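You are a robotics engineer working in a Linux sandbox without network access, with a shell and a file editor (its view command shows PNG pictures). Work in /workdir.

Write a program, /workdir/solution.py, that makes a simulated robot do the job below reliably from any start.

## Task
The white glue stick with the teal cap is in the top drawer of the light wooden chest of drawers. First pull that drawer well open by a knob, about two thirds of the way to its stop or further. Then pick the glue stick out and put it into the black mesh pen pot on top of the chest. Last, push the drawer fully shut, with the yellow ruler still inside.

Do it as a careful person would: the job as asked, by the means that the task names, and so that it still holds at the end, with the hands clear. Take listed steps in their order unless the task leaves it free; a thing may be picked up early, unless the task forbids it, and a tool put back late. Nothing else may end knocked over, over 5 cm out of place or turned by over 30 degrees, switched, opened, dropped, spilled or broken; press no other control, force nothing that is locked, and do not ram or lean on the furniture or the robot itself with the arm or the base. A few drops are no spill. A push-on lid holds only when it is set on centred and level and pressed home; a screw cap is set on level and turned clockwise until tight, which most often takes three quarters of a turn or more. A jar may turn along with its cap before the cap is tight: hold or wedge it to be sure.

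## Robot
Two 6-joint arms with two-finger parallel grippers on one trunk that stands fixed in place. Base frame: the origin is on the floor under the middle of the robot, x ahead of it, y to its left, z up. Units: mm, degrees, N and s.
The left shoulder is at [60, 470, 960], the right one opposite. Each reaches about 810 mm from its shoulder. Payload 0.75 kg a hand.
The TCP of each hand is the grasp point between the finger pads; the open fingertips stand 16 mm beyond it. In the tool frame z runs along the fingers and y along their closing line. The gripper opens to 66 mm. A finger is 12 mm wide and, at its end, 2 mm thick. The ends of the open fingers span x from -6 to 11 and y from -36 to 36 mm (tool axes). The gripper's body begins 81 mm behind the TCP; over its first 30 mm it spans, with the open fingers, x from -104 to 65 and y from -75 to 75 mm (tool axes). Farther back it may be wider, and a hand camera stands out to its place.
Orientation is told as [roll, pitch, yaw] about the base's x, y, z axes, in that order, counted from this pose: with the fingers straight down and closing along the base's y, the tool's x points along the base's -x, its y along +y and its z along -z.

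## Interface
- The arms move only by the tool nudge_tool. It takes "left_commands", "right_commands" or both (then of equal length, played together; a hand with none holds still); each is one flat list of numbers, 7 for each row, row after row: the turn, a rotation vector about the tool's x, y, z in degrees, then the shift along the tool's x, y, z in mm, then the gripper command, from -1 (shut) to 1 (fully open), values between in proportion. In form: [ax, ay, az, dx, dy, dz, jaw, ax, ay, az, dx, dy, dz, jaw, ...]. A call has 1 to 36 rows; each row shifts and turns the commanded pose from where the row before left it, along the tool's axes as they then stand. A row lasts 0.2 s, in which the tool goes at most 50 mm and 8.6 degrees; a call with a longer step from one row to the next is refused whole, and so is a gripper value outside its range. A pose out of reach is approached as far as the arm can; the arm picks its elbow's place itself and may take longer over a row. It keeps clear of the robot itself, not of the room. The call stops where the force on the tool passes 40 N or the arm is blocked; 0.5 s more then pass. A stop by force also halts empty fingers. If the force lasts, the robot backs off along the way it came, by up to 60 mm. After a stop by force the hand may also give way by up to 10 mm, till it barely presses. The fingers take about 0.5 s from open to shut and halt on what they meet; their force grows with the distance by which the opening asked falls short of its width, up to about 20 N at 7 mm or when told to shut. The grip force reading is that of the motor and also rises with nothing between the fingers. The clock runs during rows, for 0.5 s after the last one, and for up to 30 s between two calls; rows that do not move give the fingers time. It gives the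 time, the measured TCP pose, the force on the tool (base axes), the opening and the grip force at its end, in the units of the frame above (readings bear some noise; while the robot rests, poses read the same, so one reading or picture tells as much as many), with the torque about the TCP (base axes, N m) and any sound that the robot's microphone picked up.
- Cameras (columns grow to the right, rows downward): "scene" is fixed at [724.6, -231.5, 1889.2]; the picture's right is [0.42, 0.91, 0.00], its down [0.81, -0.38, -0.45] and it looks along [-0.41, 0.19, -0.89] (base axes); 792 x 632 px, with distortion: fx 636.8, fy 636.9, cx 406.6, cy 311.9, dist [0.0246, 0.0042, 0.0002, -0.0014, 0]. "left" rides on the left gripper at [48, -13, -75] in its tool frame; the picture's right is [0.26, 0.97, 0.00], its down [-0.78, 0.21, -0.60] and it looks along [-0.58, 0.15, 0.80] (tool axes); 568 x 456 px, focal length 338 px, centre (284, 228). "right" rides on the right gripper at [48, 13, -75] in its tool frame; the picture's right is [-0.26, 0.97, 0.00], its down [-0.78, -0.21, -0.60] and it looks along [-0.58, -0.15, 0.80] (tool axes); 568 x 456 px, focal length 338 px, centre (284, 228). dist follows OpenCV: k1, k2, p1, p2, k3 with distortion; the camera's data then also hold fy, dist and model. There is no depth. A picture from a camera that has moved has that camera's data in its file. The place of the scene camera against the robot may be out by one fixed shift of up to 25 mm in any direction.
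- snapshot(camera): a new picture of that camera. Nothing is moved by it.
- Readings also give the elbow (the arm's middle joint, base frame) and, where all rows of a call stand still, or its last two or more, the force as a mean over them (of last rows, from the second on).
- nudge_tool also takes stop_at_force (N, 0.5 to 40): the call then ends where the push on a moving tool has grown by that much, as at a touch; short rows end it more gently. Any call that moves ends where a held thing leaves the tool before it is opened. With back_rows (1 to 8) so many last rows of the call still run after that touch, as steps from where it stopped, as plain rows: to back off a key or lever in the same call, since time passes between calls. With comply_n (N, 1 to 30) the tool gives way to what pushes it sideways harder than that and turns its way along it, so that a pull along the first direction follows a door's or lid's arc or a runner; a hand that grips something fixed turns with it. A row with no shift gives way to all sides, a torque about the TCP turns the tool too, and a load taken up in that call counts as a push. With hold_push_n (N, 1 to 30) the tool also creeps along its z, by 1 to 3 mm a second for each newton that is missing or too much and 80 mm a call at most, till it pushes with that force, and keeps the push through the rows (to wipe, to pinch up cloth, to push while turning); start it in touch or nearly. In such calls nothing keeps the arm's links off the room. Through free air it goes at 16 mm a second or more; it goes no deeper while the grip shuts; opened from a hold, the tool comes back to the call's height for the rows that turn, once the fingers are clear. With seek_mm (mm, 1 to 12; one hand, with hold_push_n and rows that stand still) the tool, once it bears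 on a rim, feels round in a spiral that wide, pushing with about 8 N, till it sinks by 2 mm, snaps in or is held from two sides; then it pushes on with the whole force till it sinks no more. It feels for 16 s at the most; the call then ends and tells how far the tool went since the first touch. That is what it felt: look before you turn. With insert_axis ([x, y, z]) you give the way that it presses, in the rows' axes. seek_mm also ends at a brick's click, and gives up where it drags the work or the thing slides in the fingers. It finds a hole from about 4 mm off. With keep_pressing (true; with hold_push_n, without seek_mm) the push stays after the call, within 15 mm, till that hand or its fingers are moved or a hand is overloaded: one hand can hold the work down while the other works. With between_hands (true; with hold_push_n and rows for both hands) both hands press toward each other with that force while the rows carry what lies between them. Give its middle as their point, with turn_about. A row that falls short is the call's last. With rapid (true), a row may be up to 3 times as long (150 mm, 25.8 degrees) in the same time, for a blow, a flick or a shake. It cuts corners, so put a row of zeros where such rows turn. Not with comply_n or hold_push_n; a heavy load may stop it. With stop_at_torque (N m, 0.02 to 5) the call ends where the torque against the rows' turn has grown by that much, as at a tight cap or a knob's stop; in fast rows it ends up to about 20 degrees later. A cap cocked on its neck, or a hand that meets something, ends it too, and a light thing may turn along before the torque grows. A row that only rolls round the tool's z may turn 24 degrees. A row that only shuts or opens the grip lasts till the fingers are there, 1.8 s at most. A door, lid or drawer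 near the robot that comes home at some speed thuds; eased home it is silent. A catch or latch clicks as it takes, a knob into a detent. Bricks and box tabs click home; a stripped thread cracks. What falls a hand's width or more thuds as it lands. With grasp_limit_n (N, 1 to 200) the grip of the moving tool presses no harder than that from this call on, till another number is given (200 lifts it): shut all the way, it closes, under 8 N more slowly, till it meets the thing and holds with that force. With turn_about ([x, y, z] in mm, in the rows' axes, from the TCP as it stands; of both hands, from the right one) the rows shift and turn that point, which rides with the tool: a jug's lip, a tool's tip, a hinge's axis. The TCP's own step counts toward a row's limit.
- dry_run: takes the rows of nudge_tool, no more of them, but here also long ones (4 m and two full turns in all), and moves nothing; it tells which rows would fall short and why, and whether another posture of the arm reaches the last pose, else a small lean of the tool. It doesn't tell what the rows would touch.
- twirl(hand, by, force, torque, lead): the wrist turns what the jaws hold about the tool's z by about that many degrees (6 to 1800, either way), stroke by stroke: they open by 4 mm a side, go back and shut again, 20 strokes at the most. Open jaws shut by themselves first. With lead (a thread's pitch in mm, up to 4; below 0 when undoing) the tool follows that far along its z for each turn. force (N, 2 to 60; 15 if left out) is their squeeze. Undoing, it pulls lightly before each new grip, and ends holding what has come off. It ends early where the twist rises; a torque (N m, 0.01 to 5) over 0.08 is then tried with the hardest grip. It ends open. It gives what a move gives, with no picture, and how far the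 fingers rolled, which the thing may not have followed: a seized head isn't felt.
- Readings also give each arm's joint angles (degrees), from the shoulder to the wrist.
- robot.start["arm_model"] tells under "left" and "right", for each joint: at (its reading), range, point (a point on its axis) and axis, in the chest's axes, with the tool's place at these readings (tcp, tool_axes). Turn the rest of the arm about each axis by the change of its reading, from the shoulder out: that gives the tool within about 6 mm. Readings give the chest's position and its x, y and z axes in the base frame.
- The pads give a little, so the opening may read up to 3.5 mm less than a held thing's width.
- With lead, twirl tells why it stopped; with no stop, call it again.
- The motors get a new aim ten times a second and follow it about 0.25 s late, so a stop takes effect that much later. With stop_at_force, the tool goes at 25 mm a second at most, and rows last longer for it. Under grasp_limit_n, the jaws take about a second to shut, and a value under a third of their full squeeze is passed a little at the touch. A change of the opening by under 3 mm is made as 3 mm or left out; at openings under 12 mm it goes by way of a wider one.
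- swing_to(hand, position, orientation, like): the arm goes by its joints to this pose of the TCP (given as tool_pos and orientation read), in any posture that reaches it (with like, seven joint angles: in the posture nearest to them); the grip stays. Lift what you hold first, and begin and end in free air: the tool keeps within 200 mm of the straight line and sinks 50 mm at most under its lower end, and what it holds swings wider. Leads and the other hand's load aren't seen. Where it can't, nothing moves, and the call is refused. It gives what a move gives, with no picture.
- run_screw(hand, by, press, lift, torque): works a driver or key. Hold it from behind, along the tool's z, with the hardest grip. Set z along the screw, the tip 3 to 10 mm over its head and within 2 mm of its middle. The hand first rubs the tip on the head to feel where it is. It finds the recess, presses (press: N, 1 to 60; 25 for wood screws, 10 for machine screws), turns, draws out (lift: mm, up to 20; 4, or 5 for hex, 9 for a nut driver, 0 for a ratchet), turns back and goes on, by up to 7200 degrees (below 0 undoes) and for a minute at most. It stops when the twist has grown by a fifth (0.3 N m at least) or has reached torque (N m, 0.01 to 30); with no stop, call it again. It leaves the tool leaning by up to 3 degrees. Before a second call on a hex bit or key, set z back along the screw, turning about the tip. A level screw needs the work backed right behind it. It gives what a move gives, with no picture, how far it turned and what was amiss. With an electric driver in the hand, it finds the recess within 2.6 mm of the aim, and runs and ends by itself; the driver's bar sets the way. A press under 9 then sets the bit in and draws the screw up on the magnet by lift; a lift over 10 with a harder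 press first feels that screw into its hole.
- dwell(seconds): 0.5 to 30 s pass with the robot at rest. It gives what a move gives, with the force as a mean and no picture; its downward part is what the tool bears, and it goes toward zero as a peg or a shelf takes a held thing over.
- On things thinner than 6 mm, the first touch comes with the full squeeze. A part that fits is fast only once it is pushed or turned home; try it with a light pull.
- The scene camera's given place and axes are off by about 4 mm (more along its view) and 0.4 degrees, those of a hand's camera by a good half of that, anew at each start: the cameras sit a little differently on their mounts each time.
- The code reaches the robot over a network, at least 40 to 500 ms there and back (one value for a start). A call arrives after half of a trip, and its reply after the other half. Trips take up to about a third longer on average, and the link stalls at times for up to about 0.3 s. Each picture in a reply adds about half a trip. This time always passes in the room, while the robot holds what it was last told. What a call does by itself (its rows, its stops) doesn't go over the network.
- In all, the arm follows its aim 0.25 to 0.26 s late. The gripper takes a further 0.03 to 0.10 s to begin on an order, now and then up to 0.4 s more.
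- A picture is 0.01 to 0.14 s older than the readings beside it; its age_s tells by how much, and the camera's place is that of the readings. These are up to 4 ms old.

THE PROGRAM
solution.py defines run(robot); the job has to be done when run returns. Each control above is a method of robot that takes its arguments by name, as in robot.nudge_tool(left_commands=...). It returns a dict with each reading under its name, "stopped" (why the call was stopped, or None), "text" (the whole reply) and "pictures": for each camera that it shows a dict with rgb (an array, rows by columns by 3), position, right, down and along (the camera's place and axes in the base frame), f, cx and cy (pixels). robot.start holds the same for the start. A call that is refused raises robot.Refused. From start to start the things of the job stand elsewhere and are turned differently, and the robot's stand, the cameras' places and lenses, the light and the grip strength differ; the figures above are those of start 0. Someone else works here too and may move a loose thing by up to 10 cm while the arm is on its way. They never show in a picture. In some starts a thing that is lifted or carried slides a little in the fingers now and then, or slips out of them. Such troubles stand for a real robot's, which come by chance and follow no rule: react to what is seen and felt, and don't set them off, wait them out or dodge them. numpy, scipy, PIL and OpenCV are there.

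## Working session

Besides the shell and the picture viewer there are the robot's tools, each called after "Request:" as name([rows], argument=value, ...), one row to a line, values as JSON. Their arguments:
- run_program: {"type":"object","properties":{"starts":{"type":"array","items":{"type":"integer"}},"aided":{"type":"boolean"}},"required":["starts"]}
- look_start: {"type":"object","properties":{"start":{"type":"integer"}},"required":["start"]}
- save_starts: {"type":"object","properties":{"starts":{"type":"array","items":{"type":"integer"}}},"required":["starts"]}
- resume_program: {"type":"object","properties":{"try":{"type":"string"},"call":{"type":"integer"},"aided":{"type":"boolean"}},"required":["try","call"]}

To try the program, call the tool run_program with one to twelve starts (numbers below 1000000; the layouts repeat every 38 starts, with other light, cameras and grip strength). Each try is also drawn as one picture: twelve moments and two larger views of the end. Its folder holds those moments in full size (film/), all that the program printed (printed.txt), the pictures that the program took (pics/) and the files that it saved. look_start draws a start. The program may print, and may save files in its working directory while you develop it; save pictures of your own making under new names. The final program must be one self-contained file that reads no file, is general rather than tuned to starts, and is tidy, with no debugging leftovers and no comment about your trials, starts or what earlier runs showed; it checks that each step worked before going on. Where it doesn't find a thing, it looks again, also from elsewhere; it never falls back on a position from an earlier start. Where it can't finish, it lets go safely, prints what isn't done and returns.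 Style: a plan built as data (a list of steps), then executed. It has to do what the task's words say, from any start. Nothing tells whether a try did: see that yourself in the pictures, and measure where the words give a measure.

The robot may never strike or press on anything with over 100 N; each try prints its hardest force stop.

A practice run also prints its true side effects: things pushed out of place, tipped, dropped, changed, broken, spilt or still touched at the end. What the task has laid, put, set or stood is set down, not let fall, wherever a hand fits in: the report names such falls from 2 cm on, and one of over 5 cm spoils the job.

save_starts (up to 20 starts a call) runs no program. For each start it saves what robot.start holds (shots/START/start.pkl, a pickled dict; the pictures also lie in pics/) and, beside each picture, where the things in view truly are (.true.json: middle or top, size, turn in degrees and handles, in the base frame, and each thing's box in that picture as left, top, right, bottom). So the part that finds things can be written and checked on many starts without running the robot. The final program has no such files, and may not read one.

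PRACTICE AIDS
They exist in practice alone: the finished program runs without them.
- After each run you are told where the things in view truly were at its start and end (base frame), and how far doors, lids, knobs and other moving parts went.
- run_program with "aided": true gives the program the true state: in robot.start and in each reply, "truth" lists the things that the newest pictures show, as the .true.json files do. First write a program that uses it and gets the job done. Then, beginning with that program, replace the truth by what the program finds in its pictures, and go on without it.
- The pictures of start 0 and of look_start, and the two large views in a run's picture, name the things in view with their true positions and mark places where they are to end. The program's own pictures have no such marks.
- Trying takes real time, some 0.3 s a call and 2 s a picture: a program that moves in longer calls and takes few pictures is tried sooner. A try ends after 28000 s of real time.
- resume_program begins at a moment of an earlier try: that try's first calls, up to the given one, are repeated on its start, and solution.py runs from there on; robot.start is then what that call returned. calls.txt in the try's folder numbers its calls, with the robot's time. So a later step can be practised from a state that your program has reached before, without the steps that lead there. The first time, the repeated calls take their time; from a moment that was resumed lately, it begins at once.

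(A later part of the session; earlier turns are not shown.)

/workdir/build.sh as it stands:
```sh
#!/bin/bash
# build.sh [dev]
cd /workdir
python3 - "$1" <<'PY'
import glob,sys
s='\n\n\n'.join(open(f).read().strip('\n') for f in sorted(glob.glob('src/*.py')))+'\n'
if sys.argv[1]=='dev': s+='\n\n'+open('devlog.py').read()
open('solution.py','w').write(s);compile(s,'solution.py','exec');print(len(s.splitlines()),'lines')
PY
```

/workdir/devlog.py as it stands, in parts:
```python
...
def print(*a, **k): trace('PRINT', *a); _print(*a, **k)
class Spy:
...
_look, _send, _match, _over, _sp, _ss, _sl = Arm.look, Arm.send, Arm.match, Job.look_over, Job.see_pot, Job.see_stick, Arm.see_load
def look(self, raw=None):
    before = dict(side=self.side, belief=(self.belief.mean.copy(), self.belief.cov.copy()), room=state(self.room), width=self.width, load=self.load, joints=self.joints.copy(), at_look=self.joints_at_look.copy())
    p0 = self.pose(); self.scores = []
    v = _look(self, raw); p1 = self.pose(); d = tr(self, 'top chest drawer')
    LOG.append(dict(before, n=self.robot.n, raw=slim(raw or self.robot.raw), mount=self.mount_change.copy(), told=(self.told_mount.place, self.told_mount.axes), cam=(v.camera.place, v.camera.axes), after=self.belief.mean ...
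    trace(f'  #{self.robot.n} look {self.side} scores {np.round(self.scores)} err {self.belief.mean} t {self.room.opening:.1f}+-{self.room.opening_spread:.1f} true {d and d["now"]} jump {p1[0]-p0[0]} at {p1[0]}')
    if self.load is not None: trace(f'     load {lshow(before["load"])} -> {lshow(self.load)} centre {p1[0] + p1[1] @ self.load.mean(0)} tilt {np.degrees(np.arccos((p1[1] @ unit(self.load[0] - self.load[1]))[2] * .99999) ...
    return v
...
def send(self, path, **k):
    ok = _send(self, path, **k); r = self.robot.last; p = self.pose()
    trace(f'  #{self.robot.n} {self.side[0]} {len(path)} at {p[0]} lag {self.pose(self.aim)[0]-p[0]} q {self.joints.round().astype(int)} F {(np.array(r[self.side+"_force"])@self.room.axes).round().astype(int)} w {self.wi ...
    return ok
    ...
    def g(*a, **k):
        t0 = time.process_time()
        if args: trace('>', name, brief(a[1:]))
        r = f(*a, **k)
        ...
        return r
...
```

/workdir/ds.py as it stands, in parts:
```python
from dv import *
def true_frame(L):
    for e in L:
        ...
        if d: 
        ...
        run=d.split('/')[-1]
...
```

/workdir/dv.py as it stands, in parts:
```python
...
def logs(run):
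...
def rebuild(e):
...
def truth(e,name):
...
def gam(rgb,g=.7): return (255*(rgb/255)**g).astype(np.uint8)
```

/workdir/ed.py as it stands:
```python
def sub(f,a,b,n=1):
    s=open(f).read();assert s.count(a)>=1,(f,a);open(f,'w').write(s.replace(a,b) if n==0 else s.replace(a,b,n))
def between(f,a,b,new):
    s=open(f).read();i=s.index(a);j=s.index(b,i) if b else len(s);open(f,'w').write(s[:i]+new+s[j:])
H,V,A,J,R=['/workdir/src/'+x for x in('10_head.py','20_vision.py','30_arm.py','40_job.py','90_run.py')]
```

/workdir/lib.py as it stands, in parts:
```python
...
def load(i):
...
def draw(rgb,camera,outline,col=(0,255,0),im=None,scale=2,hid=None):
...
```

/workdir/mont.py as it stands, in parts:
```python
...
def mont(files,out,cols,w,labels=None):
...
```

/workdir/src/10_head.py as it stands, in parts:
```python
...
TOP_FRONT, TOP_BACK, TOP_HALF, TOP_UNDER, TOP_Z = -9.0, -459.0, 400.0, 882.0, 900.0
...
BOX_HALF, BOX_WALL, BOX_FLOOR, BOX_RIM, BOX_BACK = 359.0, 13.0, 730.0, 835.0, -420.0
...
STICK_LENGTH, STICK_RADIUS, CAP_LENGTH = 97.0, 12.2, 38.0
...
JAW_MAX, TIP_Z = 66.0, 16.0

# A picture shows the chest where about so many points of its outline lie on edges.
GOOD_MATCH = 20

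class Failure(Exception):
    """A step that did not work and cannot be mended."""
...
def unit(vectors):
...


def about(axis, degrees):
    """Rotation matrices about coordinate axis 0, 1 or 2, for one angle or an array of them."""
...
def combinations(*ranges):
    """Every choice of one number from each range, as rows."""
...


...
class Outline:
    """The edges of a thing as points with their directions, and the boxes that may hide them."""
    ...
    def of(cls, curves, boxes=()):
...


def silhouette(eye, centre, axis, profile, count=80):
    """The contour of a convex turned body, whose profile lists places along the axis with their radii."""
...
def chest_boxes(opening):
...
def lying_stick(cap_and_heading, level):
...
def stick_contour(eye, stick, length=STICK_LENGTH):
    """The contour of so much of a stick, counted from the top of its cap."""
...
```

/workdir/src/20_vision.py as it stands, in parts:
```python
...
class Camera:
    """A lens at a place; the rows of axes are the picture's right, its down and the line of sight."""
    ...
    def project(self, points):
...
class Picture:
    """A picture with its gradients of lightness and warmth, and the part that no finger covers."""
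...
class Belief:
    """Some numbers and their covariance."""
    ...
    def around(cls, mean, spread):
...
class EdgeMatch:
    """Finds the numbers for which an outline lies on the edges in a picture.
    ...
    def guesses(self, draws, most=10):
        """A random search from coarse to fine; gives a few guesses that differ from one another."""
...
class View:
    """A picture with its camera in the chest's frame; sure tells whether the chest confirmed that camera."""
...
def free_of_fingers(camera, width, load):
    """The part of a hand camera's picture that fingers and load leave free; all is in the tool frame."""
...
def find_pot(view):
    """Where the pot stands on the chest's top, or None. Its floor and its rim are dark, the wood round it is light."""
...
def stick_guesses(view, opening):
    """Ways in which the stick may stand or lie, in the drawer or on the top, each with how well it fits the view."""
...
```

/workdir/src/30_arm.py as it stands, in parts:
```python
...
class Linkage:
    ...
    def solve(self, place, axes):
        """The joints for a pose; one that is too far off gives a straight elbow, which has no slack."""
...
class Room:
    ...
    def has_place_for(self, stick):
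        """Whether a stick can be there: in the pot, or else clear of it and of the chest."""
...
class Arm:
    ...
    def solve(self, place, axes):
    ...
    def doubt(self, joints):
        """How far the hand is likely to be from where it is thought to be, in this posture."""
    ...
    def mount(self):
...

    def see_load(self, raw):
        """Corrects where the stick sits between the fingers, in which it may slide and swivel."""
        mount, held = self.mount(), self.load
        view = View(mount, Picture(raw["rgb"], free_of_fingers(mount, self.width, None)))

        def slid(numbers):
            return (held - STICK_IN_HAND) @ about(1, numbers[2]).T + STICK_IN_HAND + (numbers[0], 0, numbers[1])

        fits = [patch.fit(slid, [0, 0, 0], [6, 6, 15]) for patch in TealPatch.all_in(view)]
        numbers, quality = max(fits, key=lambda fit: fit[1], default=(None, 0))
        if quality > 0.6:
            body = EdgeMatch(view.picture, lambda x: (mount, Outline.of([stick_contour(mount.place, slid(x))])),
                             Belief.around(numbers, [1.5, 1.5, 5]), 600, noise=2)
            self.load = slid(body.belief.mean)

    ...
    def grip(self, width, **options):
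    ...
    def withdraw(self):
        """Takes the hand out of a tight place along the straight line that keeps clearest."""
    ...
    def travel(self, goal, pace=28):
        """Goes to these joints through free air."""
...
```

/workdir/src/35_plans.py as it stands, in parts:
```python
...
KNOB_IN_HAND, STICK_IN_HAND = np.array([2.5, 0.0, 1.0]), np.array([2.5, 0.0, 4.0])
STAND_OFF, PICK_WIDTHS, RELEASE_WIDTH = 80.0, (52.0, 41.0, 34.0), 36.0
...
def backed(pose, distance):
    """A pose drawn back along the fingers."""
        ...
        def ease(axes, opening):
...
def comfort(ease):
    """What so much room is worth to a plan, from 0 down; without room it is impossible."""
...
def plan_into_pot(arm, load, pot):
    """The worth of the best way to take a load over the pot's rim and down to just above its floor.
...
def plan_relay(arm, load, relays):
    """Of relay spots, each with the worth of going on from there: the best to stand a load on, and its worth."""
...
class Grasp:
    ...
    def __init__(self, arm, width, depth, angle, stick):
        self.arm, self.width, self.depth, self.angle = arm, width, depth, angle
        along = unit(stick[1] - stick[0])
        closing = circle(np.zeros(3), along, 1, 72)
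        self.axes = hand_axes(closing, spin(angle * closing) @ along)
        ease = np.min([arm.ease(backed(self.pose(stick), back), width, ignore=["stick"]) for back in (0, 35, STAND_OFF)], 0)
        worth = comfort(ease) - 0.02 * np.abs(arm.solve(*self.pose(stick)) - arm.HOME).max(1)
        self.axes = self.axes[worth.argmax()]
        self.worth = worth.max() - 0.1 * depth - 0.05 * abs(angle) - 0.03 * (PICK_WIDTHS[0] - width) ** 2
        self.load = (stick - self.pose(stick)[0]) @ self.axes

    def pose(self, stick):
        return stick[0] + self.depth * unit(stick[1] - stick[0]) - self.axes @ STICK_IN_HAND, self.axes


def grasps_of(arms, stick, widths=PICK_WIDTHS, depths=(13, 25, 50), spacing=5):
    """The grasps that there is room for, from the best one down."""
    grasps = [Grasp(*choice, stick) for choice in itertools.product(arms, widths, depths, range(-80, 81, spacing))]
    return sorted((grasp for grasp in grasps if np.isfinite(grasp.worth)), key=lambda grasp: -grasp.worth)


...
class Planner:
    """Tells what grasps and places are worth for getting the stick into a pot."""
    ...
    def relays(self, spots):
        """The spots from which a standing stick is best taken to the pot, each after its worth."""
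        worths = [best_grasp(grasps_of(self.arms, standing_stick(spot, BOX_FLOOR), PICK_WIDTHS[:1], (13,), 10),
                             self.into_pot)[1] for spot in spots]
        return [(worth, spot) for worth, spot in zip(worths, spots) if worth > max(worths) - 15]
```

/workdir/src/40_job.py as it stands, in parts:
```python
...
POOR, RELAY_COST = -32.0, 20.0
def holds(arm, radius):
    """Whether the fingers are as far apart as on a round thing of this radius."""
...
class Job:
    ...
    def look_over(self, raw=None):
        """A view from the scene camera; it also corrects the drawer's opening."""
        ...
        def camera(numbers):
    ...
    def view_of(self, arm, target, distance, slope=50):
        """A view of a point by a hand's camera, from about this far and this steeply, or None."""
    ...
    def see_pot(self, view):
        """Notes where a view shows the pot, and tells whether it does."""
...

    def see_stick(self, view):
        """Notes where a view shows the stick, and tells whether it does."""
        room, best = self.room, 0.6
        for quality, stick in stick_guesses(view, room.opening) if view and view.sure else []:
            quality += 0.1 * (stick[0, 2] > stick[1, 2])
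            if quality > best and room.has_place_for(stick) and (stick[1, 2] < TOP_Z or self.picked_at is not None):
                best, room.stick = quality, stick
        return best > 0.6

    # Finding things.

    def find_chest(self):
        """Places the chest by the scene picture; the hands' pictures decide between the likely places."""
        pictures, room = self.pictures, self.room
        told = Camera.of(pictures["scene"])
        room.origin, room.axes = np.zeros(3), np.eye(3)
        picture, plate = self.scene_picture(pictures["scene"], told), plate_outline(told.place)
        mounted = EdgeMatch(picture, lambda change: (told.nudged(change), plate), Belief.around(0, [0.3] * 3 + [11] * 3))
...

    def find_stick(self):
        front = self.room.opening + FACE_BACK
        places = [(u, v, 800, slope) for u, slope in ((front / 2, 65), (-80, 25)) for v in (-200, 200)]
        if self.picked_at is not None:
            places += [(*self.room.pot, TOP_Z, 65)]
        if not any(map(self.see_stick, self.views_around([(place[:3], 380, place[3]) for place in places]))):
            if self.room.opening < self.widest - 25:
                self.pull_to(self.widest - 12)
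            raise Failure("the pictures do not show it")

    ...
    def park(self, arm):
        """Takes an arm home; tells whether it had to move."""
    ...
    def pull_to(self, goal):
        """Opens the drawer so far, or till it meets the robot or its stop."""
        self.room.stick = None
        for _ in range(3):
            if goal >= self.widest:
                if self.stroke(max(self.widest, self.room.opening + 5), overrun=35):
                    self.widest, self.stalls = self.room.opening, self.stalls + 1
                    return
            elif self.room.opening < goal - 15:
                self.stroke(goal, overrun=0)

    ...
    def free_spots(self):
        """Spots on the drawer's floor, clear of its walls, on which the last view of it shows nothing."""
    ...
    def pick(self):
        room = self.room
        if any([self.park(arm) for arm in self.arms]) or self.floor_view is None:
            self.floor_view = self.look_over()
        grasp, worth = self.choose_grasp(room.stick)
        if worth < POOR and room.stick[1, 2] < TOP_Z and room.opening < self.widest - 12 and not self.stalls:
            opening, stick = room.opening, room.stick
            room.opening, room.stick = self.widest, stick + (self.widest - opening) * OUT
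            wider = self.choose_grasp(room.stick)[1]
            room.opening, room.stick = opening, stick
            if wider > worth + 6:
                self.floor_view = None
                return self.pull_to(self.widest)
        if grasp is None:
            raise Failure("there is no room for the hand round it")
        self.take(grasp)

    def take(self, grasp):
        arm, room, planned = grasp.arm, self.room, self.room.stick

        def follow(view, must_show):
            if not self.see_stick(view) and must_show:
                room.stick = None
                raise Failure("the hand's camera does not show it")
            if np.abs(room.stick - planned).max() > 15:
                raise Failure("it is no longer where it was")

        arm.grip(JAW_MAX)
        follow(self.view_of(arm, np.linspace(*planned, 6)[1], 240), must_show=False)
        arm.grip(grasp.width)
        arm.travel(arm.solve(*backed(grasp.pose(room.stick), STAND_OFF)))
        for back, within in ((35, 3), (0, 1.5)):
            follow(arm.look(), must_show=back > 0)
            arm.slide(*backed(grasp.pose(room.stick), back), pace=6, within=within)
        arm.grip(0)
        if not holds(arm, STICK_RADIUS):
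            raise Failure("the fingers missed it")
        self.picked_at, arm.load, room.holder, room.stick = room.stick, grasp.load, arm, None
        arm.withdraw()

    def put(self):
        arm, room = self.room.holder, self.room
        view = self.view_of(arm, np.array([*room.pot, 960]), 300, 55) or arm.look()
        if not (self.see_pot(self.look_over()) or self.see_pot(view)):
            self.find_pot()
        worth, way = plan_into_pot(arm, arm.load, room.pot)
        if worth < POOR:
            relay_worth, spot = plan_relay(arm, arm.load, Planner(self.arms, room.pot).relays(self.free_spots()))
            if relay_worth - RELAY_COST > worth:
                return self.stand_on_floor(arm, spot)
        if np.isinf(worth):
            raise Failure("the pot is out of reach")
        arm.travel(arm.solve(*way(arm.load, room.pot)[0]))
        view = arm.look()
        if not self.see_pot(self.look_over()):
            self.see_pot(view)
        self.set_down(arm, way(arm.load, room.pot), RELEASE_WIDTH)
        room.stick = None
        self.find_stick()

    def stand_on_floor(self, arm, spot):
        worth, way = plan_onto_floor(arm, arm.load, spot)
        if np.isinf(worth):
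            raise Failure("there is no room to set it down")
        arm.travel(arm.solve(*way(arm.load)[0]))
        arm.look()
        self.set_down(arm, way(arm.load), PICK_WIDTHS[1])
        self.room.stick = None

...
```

View /workdir/v/a.png

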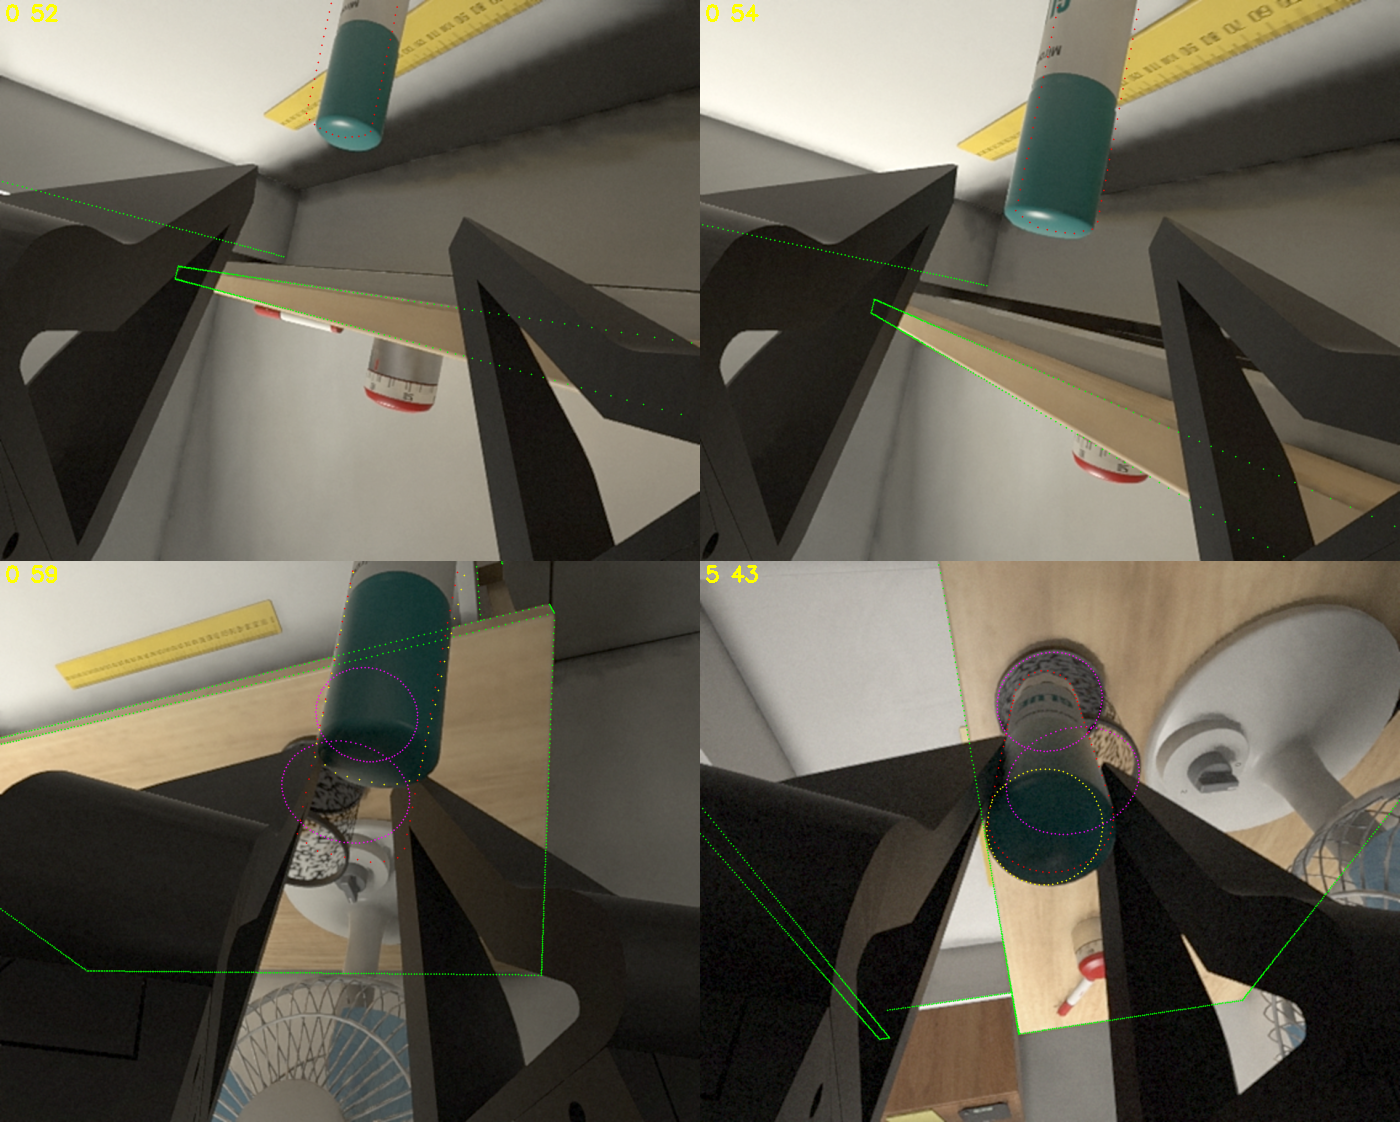

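```bash
cd /workdir; cat > t50.py <<'EOF'
from dv import *
def outline(eye,stick,cap,r2,rho,dome):
    axis=unit(stick[1]-stick[0]);R=STICK_RADIUS
    prof=[(0,0.3*R),(dome,R-rho),(dome+0.3*rho,R-0.3*rho),(dome+rho,R),(cap,R),(97,r2)]
    side=unit(np.cross(axis,eye-stick[0]));front=np.cross(side,axis);a=np.radians(np.linspace(-60,60,24))[:,None]
    return Outline.of([silhouette(eye,stick[0],axis,prof,160),stick[0]+cap*axis+R*(np.cos(a)*front+np.sin(a)*side)])
ims=[]
for run,ns in (('016_start0',(49,52,54)),('016_start5',(33,36,38)),('016_start30',None)):
    L=logs(run)
    for k,e in enumerate(L):
        if e['side']=='scene' or e['room']['stick'] is None or e['room']['stick'][1,2]>800 or (ns and e['n'] not in ns): continue
        cam=Camera(e['raw'],*e['cam']);a=rebuild(e);pic=Picture(e['raw']['rgb'],free_of_fingers(a.mount(),e['width'],None));v=View(cam,pic)
        q,s=max(stick_guesses(v,e['opening']),key=lambda g:g[0]+0.1*(g[1][0,2]>g[1][1,2]))
        m=EdgeMatch(pic,lambda x:(cam,outline(cam.place,s+x[:3],*x[3:])),Belief.around([0,0,0,38,12,2.5,1],[5,5,5,2,0.5,1,0.7]),900,noise=1.5)
        x=m.belief.mean;print(run,e['n'],round(q,2),round(m.score),x,np.sqrt(np.diag(m.belief.cov)),s[1,:2]+x[:2],np.linalg.norm(cam.place-s[0]).round())
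        im=draw(gam(e['raw']['rgb']),cam,outline(cam.place,s+x[:3],*x[3:]),(0,0,255),scale=4);c=(cam.project(s[0]*.7+s[1]*.3)*4).astype(int)
        im=np.pad(im,((450,450),(450,450),(0,0)));ims.append(im[c[1]:c[1]+900,c[0]+150:c[0]+750].copy())
mont(ims,'v/a.png',5,380)
EOF
OMP_NUM_THREADS=1 python3 t50.py
```

```text
016_start0 49 0.74 28 [-0.1 -0.4 -1.6 37.7 11.9  2.5  1. ] [1.1 1.8 2.5 1.3 0.4 0.9 0.7] [ 50.  -79.5] 230.0
016_start0 52 0.87 37 [ 2.8 -4.4  2.8 39.2 12.   2.4  0.8] [1.  1.7 1.2 1.  0.4 0.9 0.7] [ 45.  -78.6] 171.0
016_start0 54 0.87 51 [ 2.8 -4.5  3.5 39.3 12.2  2.6  0.8] [0.7 1.1 0.8 0.9 0.3 0.9 0.7] [ 47.6 -79.5] 122.0
016_start5 33 0.82 33 [-0.  -0.9 -0.9 37.9 12.   2.4  0.9] [0.5 1.9 2.4 1.2 0.4 0.9 0.7] [ 104.9 -263.4] 237.0
016_start5 36 0.83 24 [-0.9 -1.5  2.9 37.8 12.2  2.4  0.9] [0.3 0.5 2.2 1.9 0.4 1.  0.7] [ 102.9 -264.6] 157.0
016_start5 38 0.79 36 [-1.4 -2.   3.1 37.8 12.2  2.3  0.9] [0.2 0.3 1.5 1.7 0.3 0.9 0.7] [ 103.3 -264.2] 111.0
016_start30 50 0.87 31 [ 0.3 -0.2 -1.  37.7 12.   2.4  1. ] [0.5 2.  2.5 1.3 0.4 0.9 0.7] [ 159.3 -176.4] 237.0
016_start30 53 0.86 41 [-1.5 -1.7  1.2 38.2 12.   2.3  1. ] [0.9 1.3 1.6 1.2 0.3 0.9 0.7] [ 160.1 -177.7] 160.0
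016_start30 55 0.86 52 [-3.4 -4.4  3.8 38.  12.   2.5  0.9] [0.5 0.8 1.  1.  0.3 0.8 0.7] [ 158.4 -177.2] 113.0
```

View /workdir/v/a.png

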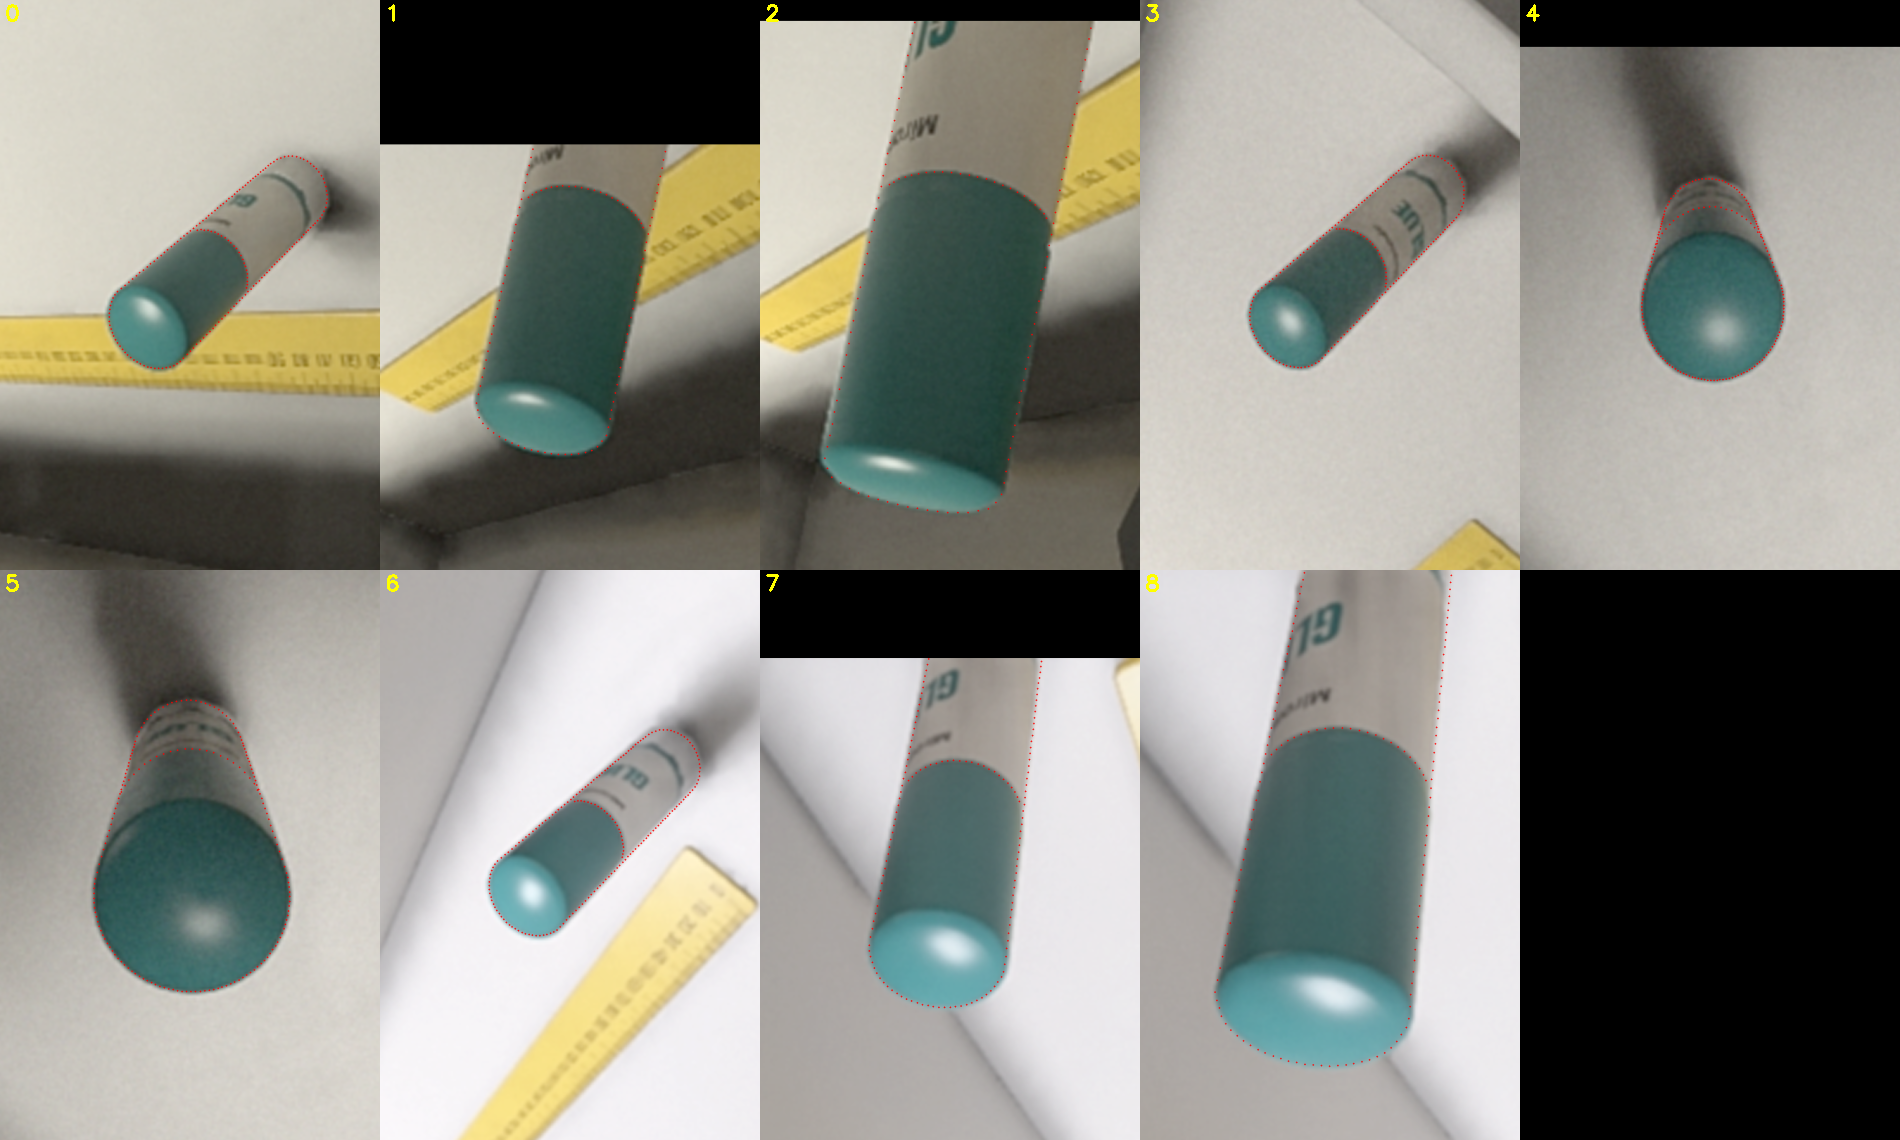

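```bash
cd /workdir; python3 - <<'EOF'
from ed import *
P='/workdir/src/35_plans.py'
between(H,'def stick_contour','def finger_section','''def stick_contour(eye, stick, length=STICK_LENGTH):
    """The contour of so much of a stick, counted from the top of its cap."""
    profile = [(0, 3.7), (0.9, 9.8), (1.6, 11.5), (3.3, STICK_RADIUS), (length, STICK_RADIUS)]
    return silhouette(eye, stick[0], unit(stick[1] - stick[0]), profile, 120)


def stick_outline(eye, stick, boxes=()):
    """The contour of a stick, and the near side of the line where its cap ends."""
    axis = unit(stick[1] - stick[0])
    side, angle = unit(np.cross(axis, eye - stick[0])), np.linspace(-1.1, 1.1, 24)[:, None]
    seam = stick[0] + CAP_LENGTH * axis + STICK_RADIUS * (np.cos(angle) * np.cross(side, axis) + np.sin(angle) * side)
    return Outline.of([stick_contour(eye, stick), seam], boxes)


''')
between(V,'''            numbers, quality = max((patch.fit(lambda x: lying''','def bare','''            numbers, quality = max((patch.fit(lambda x: lying_stick(x, level), [*spot, heading], [40, 40, 90], boxes)
                                    for heading in (0, 60, 120)), key=lambda fit: fit[1])
            ways_round = [lying_stick(numbers + (0, 0, turn), level) for turn in (0, 180)]
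            guesses.append((quality, sharpened(view, ways_round, (3, 3, 2), 2, 8, boxes)[1]))
    return guesses


def sharpened(view, sticks, shift, axis, swivel, boxes=()):
    """The best fit to a view's edges among sticks that may be off by a shift and a swivel about a coordinate axis.

    Gives its score and the stick. Unlike the cap's colour, the edges also tell how far away it is.
    """
    def moved(stick, numbers):
        cap = np.linspace(*stick, 6)[1]
        return (stick - cap) @ about(axis, numbers[3]).T + cap + numbers[:3]

    def fit(stick):
        match = EdgeMatch(view.picture, lambda x: (view.camera, stick_outline(view.camera.place, moved(stick, x), boxes)),
                          Belief.around(0, [*shift, swivel]), 900, noise=1.5)
        return match.score, moved(stick, match.belief.mean)

    return max(map(fit, sticks), key=lambda found: found[0])


''')
EOF
cat > t51.py <<'EOF'
from dv import *
from ds import true_frame
ims=[];lab=[]
def ang(l): return np.degrees(np.arctan2(l[0,0]-l[1,0], l[1,2]-l[0,2]))
for run in sys.argv[1:]:
    L=logs(run);o,A=true_frame(L);first=None
    for e in L:
        if e.get('load') is None: first=None if e['side']!='scene' else first;continue
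        first=e['load'] if first is None else first
        a=rebuild(e);m=a.mount();v=View(m,Picture(e['raw']['rgb'],free_of_fingers(m,e['width'],None)));t0=time.time()
        out=[]
        for sw in (-40,-20,0,20,40):
            s=(first-STICK_IN_HAND)@about(1,sw).T+STICK_IN_HAND
            out.append(sharpened(v,[s],(6,0.7,6),1,10))
        sc,s=max(out,key=lambda f:f[0])
        cam=Camera(e['raw'],*e['cam']);R=cam.axes.T@m.axes;p=cam.place-R@m.place;t=truth(e,'glue stick')
        print(run,e['n'],'w',e['width'],[(round(x[0]),round(ang(x[1]))) for x in out],first[0],round(ang(first)),'->',s[0],round(ang(s)),'err',t and p+R@s.mean(0)-(np.array(t['centre'])-o)@A,'tilt',round(np.degrees(np.arccos((R@unit(s[0]-s[1]))[2]))),t and t['tilt'],f'{time.time()-t0:.1f}s')
        im=draw(gam(e['raw']['rgb'],.5),m,stick_outline(m.place,s),(0,0,255));ims.append(im[:700,300:850]);lab.append(f"{run[9:]} {e['n']}")
mont(ims,'v/a.png',6,300,lab)
EOF
OMP_NUM_THREADS=1 python3 t51.py 016_start0 016_start5 016_start30
```

```text
016_start0 59 w 19.2 [(11, -14), (28, -34), (26, -35), (22, -35), (11, -81)] [-7.5 -0.  -4.4] -50 -> [  7.8   0.  -12.4] -34 err [-4.2  0.4 11.1] tilt 24 25 1.9s
016_start0 63 w 19.2 [(11, -25), (22, -35), (19, -36), (15, -35), (12, -91)] [-7.5 -0.  -4.4] -50 -> [  7.3  -0.  -13.4] -35 err [ 5.9 -5.1  9.6] tilt 32 31 1.7s
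016_start5 43 w 23.4 [(11, 44), (15, 30), (22, 5), (19, -5), (12, -17)] [ 3.6 -0.  -9. ] 5 -> [  3.3   0.1 -12.6] 5 err [ 2.6 -6.4  0.7] tilt 16 16 1.5s
016_start5 46 w 23.4 [(8, 51), (9, 32), (24, 5), (19, 1), (11, -25)] [ 3.6 -0.  -9. ] 5 -> [  3.2   0.2 -12.4] 5 err [ 2.4 -1.7  0.5] tilt 39 40 1.6s
016_start5 52 w 23.4 [(8, 34), (14, 30), (21, 5), (14, -11), (11, -28)] [ 3.6 -0.  -9. ] 5 -> [  2.8  -0.  -12.2] 5 err [ 3.4 -0.4  0.1] tilt 27 27 1.6s
016_start5 55 w 23.4 [(8, 52), (10, 33), (26, 4), (21, -2), (13, -8)] [ 3.6 -0.  -9. ] 5 -> [  2.4   0.1 -11.8] 4 err [ 3.2 -0.9 -0.3] tilt 42 41 1.6s
016_start5 60 w 23.4 [(9, 33), (13, 30), (25, 5), (16, -16), (16, -18)] [ 3.6 -0.  -9. ] 5 -> [  3.2  -0.1 -12.5] 5 err [ 4.1 -3.9  0.6] tilt 27 27 1.5s
016_start5 63 w 23.4 [(3, 44), (10, 32), (25, 4), (24, 4), (17, 4)] [ 3.6 -0.  -9. ] 5 -> [  2.6   0.2 -12. ] 4 err [ 4.2 -2.2  0.4] tilt 47 46 1.7s
016_start30 61 w 22.6 [(11, 11), (25, -27), (35, -27), (29, -27), (24, -27)] [-4.  -0.  -7.3] -30 -> [  1.7  -0.1 -16.3] -27 err [ 2.6 -2.8  2.2] tilt 47 49 1.6s
016_start30 64 w 22.6 [(10, -1), (29, -27), (31, -27), (27, -27), (21, -27)] [-4.  -0.  -7.3] -30 -> [  1.6  -0.2 -15.4] -27 err [ 2.2 -2.7  1.8] tilt 19 16 1.5s
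016_start30 70 w 22.6 [(9, 4), (31, -26), (34, -26), (30, -26), (23, -26)] [-4.  -0.  -7.3] -30 -> [  2.   -0.2 -16.5] -26 err [ 2.6 -6.4  0.6] tilt 27 31 1.6s
016_start30 73 w 22.6 [(11, -2), (22, -27), (31, -26), (28, -27), (22, -27)] [-4.  -0.  -7.3] -30 -> [  2.1  -0.4 -16.9] -26 err [  2.5 -12.    3.8] tilt 20 17 1.6s
```

View /workdir/v/a.png

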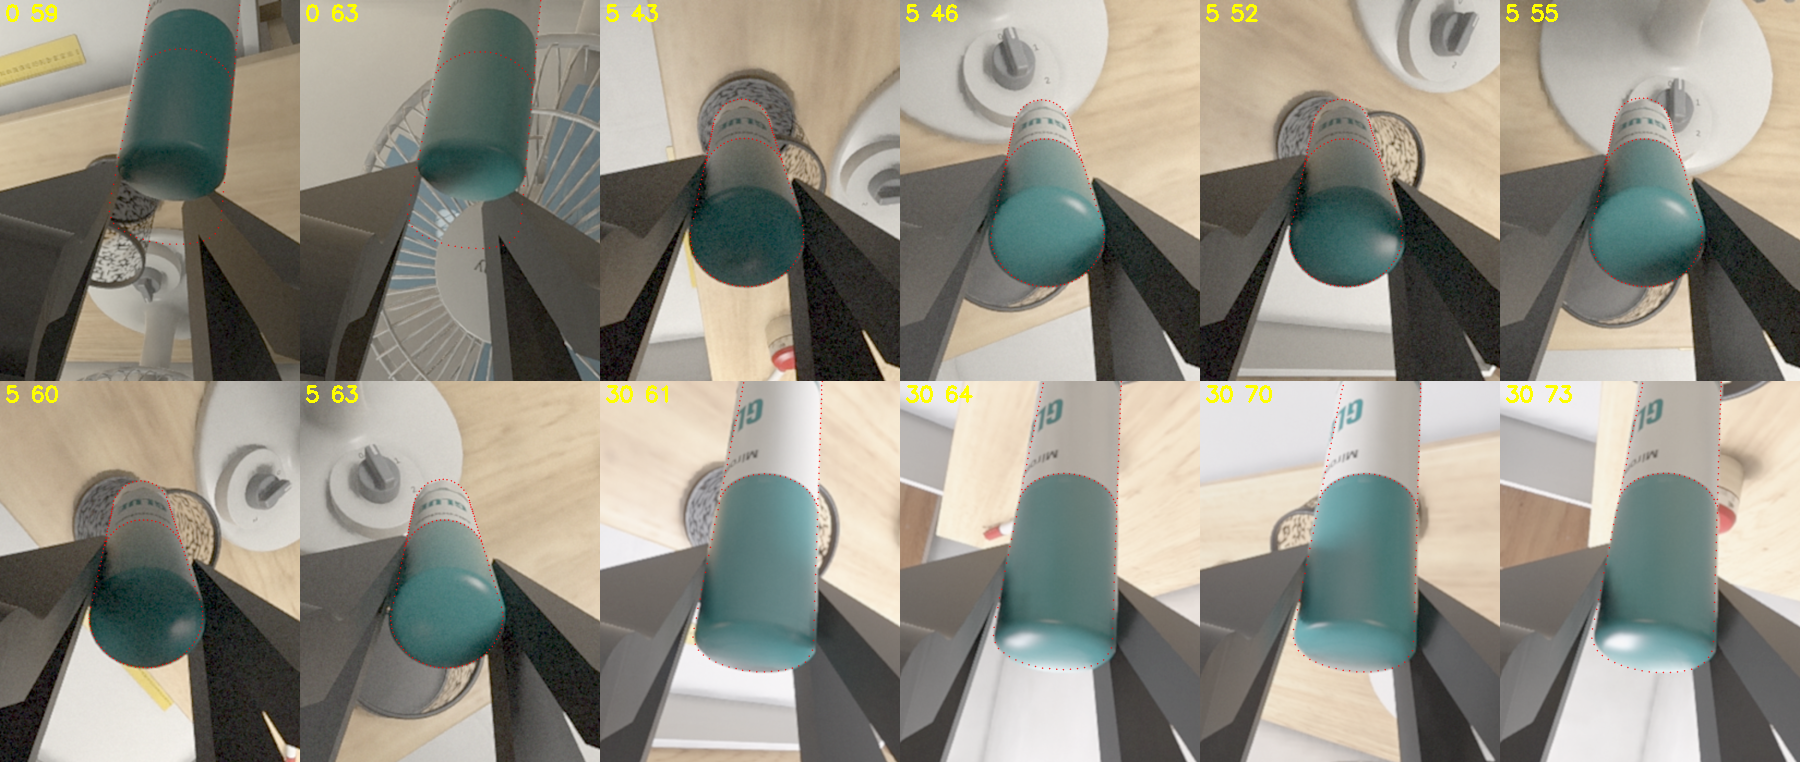

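```bash
cd /workdir; python3 - <<'EOF'
from ed import *
P='/workdir/src/35_plans.py'
between(A,'    def see_load','    def look(self','''    def see_load(self, raw):
        """Corrects where the stick sits between the fingers, in which it may slide and swivel."""
        view = View(self.mount(), Picture(raw["rgb"], free_of_fingers(self.mount(), self.width, None)))
        along = unit(self.load[1] - self.load[0])
        slid = [(self.load + slide * along - STICK_IN_HAND) @ about(1, swivel).T + STICK_IN_HAND
                for slide, swivel in combinations((0, 12, 24), (-25, 0, 25))]
        score, stick = sharpened(view, slid, (5, 0.7, 5), 1, 10)
        if score > GOOD_STICK_MATCH:
            self.load = stick * (1, 0, 1)

''')
sub(H,'''# A picture shows the chest where about so many points of its outline lie on edges.
GOOD_MATCH = 20''','''# A picture shows the chest, or a near stick, where about so many points of its outline lie on edges.
GOOD_MATCH, GOOD_STICK_MATCH = 20, 15''')
between(P,'        ease = np.min([arm.ease(backed(self.pose','        self.axes = self.axes[worth','''        ease = np.full(len(closing), np.inf)
        # Round a lying stick, the fingertips have to come close to the floor.
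        for back in (0 if is_standing(stick) else 6, STAND_OFF, 35):
            left, (places, axes) = ease > 0, backed(self.pose(stick), back)
            ease[left] = np.minimum(ease[left], arm.ease((places[left], axes[left]), width, ignore=["stick"]))
        worth = comfort(ease) - 0.02 * np.abs(arm.solve(*self.pose(stick)) - arm.HOME).max(1)
''')
sub(P,'worth.max() - 0.1 * depth - 0.05','worth.max() - 0.1 * depth - 0.8 * max(18 - depth, 0) - 0.05')
sub(P,'depths=(13, 25, 50)','depths=(13, 18, 28, 50)')
sub(P,'PICK_WIDTHS[:1], (13,), 10)','PICK_WIDTHS[:1], (18,), 10)')
sub(P,'''        return stick[0] + self.depth * unit(stick[1] - stick[0]) - self.axes @ STICK_IN_HAND, self.axes''','''        in_hand = STICK_IN_HAND if is_standing(stick) else STICK_IN_HAND + (0, 0, 3)
        return stick[0] + self.depth * unit(stick[1] - stick[0]) - self.axes @ in_hand, self.axes''')
sub(H,'def stick_contour','''def is_standing(stick):
    return stick[0, 2] - stick[1, 2] > STICK_LENGTH / 2


def stick_contour''')
between(J,'    def see_stick','    # Finding things','''    def see_stick(self, view):
        """Notes where a view shows the stick, and tells whether it does."""
        room = self.room
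        guesses = [(quality + 0.1 * is_standing(stick), stick) for quality, stick in stick_guesses(view, room.opening)
                   if room.has_place_for(stick) and (in_drawer(stick) or self.picked_at is not None)]
        quality, stick = max(guesses, key=lambda guess: guess[0], default=(0, None))
        if quality > 0.6:
            room.stick = sharpened(view, [stick], (5, 5, 4), 2, 4, chest_boxes(room.opening))[1]
        return quality > 0.6

''')
sub(H,'def stick_contour','''def in_drawer(stick):
    return stick[1, 2] < BOX_RIM


def stick_contour''')
sub(J,'room.stick[1, 2] < TOP_Z and','in_drawer(room.stick) and')
between(J,'    def take(self','    def stand_on_floor','''    def take(self, grasp):
        arm, room, planned = grasp.arm, self.room, self.room.stick

        def follow(view):
            """Tells whether the view shows the stick where it was planned for."""
            score, stick = sharpened(view, [room.stick], (4, 4, 4), 2, 4, chest_boxes(room.opening))
            seen = self.see_stick(view)
            if np.abs(room.stick - planned).max() > 20:
                raise Failure("it is no longer where it was")
            if score > GOOD_STICK_MATCH and not seen:
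                room.stick = stick
            return seen or score > GOOD_STICK_MATCH

        arm.grip(JAW_MAX)
        if view := self.view_of(arm, np.linspace(*planned, 6)[1], 240):
            follow(view)
        arm.grip(grasp.width)
        arm.travel(arm.solve(*backed(grasp.pose(room.stick), STAND_OFF)))
        for back, within in ((35, 3), (0, 2), (0, 2)):
            if not follow(arm.look()) and back:
                room.stick = None
                raise Failure("the hand's camera does not show it")
            place, axes = backed(grasp.pose(room.stick), back)
            if np.linalg.norm(place - arm.pose()[0]) > within:
                arm.slide(place, axes, pace=6, within=within)
        arm.grip(0)
        if not holds(arm, STICK_RADIUS):
            raise Failure("the fingers missed it")
        self.picked_at, arm.load, room.holder, room.stick = room.stick, grasp.load, arm, None
        arm.look()
        arm.withdraw()

    def put(self):
        arm, room = self.room.holder, self.room
        view = arm.look()
        if not (self.see_pot(self.look_over()) or self.see_pot(view)):
            self.find_pot()
        worth, way = plan_into_pot(arm, arm.load, room.pot)
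        if worth < POOR:
            relay_worth, spot = plan_relay(arm, arm.load, Planner(self.arms, room.pot).relays(self.free_spots()))
            if relay_worth - RELAY_COST > worth:
                return self.stand_on_floor(arm, spot)
        if np.isinf(worth):
            raise Failure("the pot is out of reach")
        arm.travel(arm.solve(*way(arm.load, room.pot)[0]))
        view = arm.look()
        if not self.see_pot(self.look_over()):
            self.see_pot(view)
        self.set_down(arm, way(arm.load, room.pot), RELEASE_WIDTH)
        self.park(arm)
        self.find_pot()
        self.find_stick()

''')
sub(J,'''    def find_stick(self):
''','''    def find_stick(self):
        self.room.stick = None
''')
sub(J,'''        self.room.stick = None

    def set_down''','''        self.find_stick()

    def set_down''')
sub('/workdir/devlog.py',"at {p1[0]}')\n    if self.load","at {p1[0]} doubt {self.doubt(self.joints):.0f}')\n    if self.load")
sub('/workdir/devlog.py','w {self.width} T','w {self.width} {r[self.side+"_gripper_force"]:.0f} T')
EOF
./build.sh dev
```

```text
1658 lines
```

Request:
run_program(starts=[0,5,6,14], aided=true)

```text
start 0: the program ran to its end; ended at 521 s after 169 calls; force stops 1, the hardest at 40 N; side effects: none; picture: runs/017_start0/film.png
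truly, at the start (base frame, mm): top chest drawer middle [818.0, 110.0, 767.0], slid to 0.0 (shut 0.0, open 343.0); pen pot middle [550.0, 218.0, 949.0], turned -105.0 degrees; desk fan vanes middle [701.0, 305.0, 1165.0], turned to 0.0 degrees (shut 0.0, open 180.0)
truly, at the end (base frame, mm): top chest drawer middle [818.0, 110.0, 767.0], slid to -0.0 (shut 0.0, open 343.0); glue stick middle [554.0, 213.0, 952.0], turned 35.0 degrees; pen pot middle [550.0, 218.0, 949.0], turned -105.0 degrees; desk fan vanes middle [701.0, 305.0, 1165.0], turned to 0.0 degrees (shut 0.0, open 180.0)
truly, parts that move: top chest drawer slides from 0 (shut) to 343 (open) mm: 0 at the start, 0 to 343 on the way, -0 at the end; desk fan vanes turns from 0 (shut) to 180 (open) degrees: 0 at the start, 0 to 0 on the way, 0 at the end; desk fan speed dial turns from 0 (shut) to 120 (open) degrees: 0 at the start, 0 to 0 on the way, 0 at the end; dial turns from 0 (shut) to 355 (open) degrees: 0 at the start, 0 to 0 on the way, 0 at the end; second chest drawer slides from 0 (shut) to 343 (open) mm: 0 at the start, 0 to 0 on the way, 0 at the end
pick the glue stick out: the hand met something
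Done.

start 5: the program ran to its end; ended at 256 s after 91 calls; force stops 3, the hardest at 40 N; side effects: none; picture: runs/017_start5/film.png
truly, at the start (base frame, mm): top chest drawer middle [853.0, 217.0, 767.0], slid to 0.0 (shut 0.0, open 343.0); pen pot middle [597.0, 339.0, 949.0], turned 162.0 degrees
truly, at the end (base frame, mm): top chest drawer middle [853.0, 217.0, 767.0], slid to -0.0 (shut 0.0, open 343.0); glue stick middle [594.0, 340.0, 952.0], turned 128.0 degrees; pen pot middle [597.0, 339.0, 949.0], turned 162.0 degrees; desk fan vanes middle [736.0, 411.0, 1165.0], turned to 0.0 degrees (shut 0.0, open 180.0)
truly, parts that move: top chest drawer slides from 0 (shut) to 343 (open) mm: 0 at the start, 0 to 273.3 on the way, -0 at the end; desk fan speed dial turns from 0 (shut) to 120 (open) degrees: 0 at the start, 0 to 0 on the way, 0 at the end; dial turns from 0 (shut) to 355 (open) degrees: 0 at the start, 0 to 0 on the way, 0 at the end; second chest drawer slides from 0 (shut) to 343 (open) mm: 0 at the start, 0 to 0 on the way, 0 at the end; desk fan vanes turns from 0 (shut) to 180 (open) degrees: 0 at the start, 0 to 0 on the way, 0 at the end
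Done.

start 6: the program ran to its end; ended at 266 s after 83 calls; force stops 0; side effects: none; picture: runs/017_start6/film.png
truly, at the start (base frame, mm): top chest drawer middle [853.0, 217.0, 767.0], slid to 0.0 (shut 0.0, open 343.0); pen pot middle [576.0, 325.0, 949.0], turned -67.0 degrees
truly, at the end (base frame, mm): top chest drawer middle [853.0, 217.0, 767.0], slid to -0.0 (shut 0.0, open 343.0); glue stick middle [577.0, 327.0, 952.0], turned -85.0 degrees; pen pot middle [576.0, 325.0, 949.0], turned -66.0 degrees; desk fan vanes middle [736.0, 411.0, 1165.0], turned to 0.0 degrees (shut 0.0, open 180.0)
truly, parts that move: top chest drawer slides from 0 (shut) to 343 (open) mm: 0 at the start, 0 to 274.7 on the way, -0 at the end; desk fan speed dial turns from 0 (shut) to 120 (open) degrees: 0 at the start, 0 to 0 on the way, 0 at the end; dial turns from 0 (shut) to 355 (open) degrees: 0 at the start, 0 to 0 on the way, 0 at the end; second chest drawer slides from 0 (shut) to 343 (open) mm: 0 at the start, 0 to 0 on the way, 0 at the end; desk fan vanes turns from 0 (shut) to 180 (open) degrees: 0 at the start, 0 to 0 on the way, 0 at the end
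Done.

start 14: the program ran to its end; ended at 222 s after 78 calls; force stops 1, the hardest at 40 N; side effects: none; picture: runs/017_start14/film.png
truly, at the start (base frame, mm): top chest drawer middle [853.0, 146.0, 767.0], slid to 0.0 (shut 0.0, open 343.0); pen pot middle [595.0, 262.0, 949.0], turned 151.0 degrees; desk fan vanes middle [736.0, 340.0, 1165.0], turned to 0.0 degrees (shut 0.0, open 180.0)
truly, at the end (base frame, mm): top chest drawer middle [853.0, 146.0, 767.0], slid to -0.0 (shut 0.0, open 343.0); glue stick middle [592.0, 263.0, 952.0], turned 112.0 degrees; pen pot middle [595.0, 262.0, 949.0], turned 151.0 degrees
truly, parts that move: top chest drawer slides from 0 (shut) to 343 (open) mm: 0 at the start, 0 to 276.5 on the way, -0 at the end; desk fan vanes turns from 0 (shut) to 180 (open) degrees: 0 at the start, 0 to 0 on the way, 0 at the end; desk fan speed dial turns from 0 (shut) to 120 (open) degrees: 0 at the start, 0 to 0 on the way, 0 at the end; dial turns from 0 (shut) to 355 (open) degrees: 0 at the start, 0 to 0 on the way, 0 at the end; second chest drawer slides from 0 (shut) to 343 (open) mm: 0 at the start, 0 to 0 on the way, 0 at the end
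Done.
```

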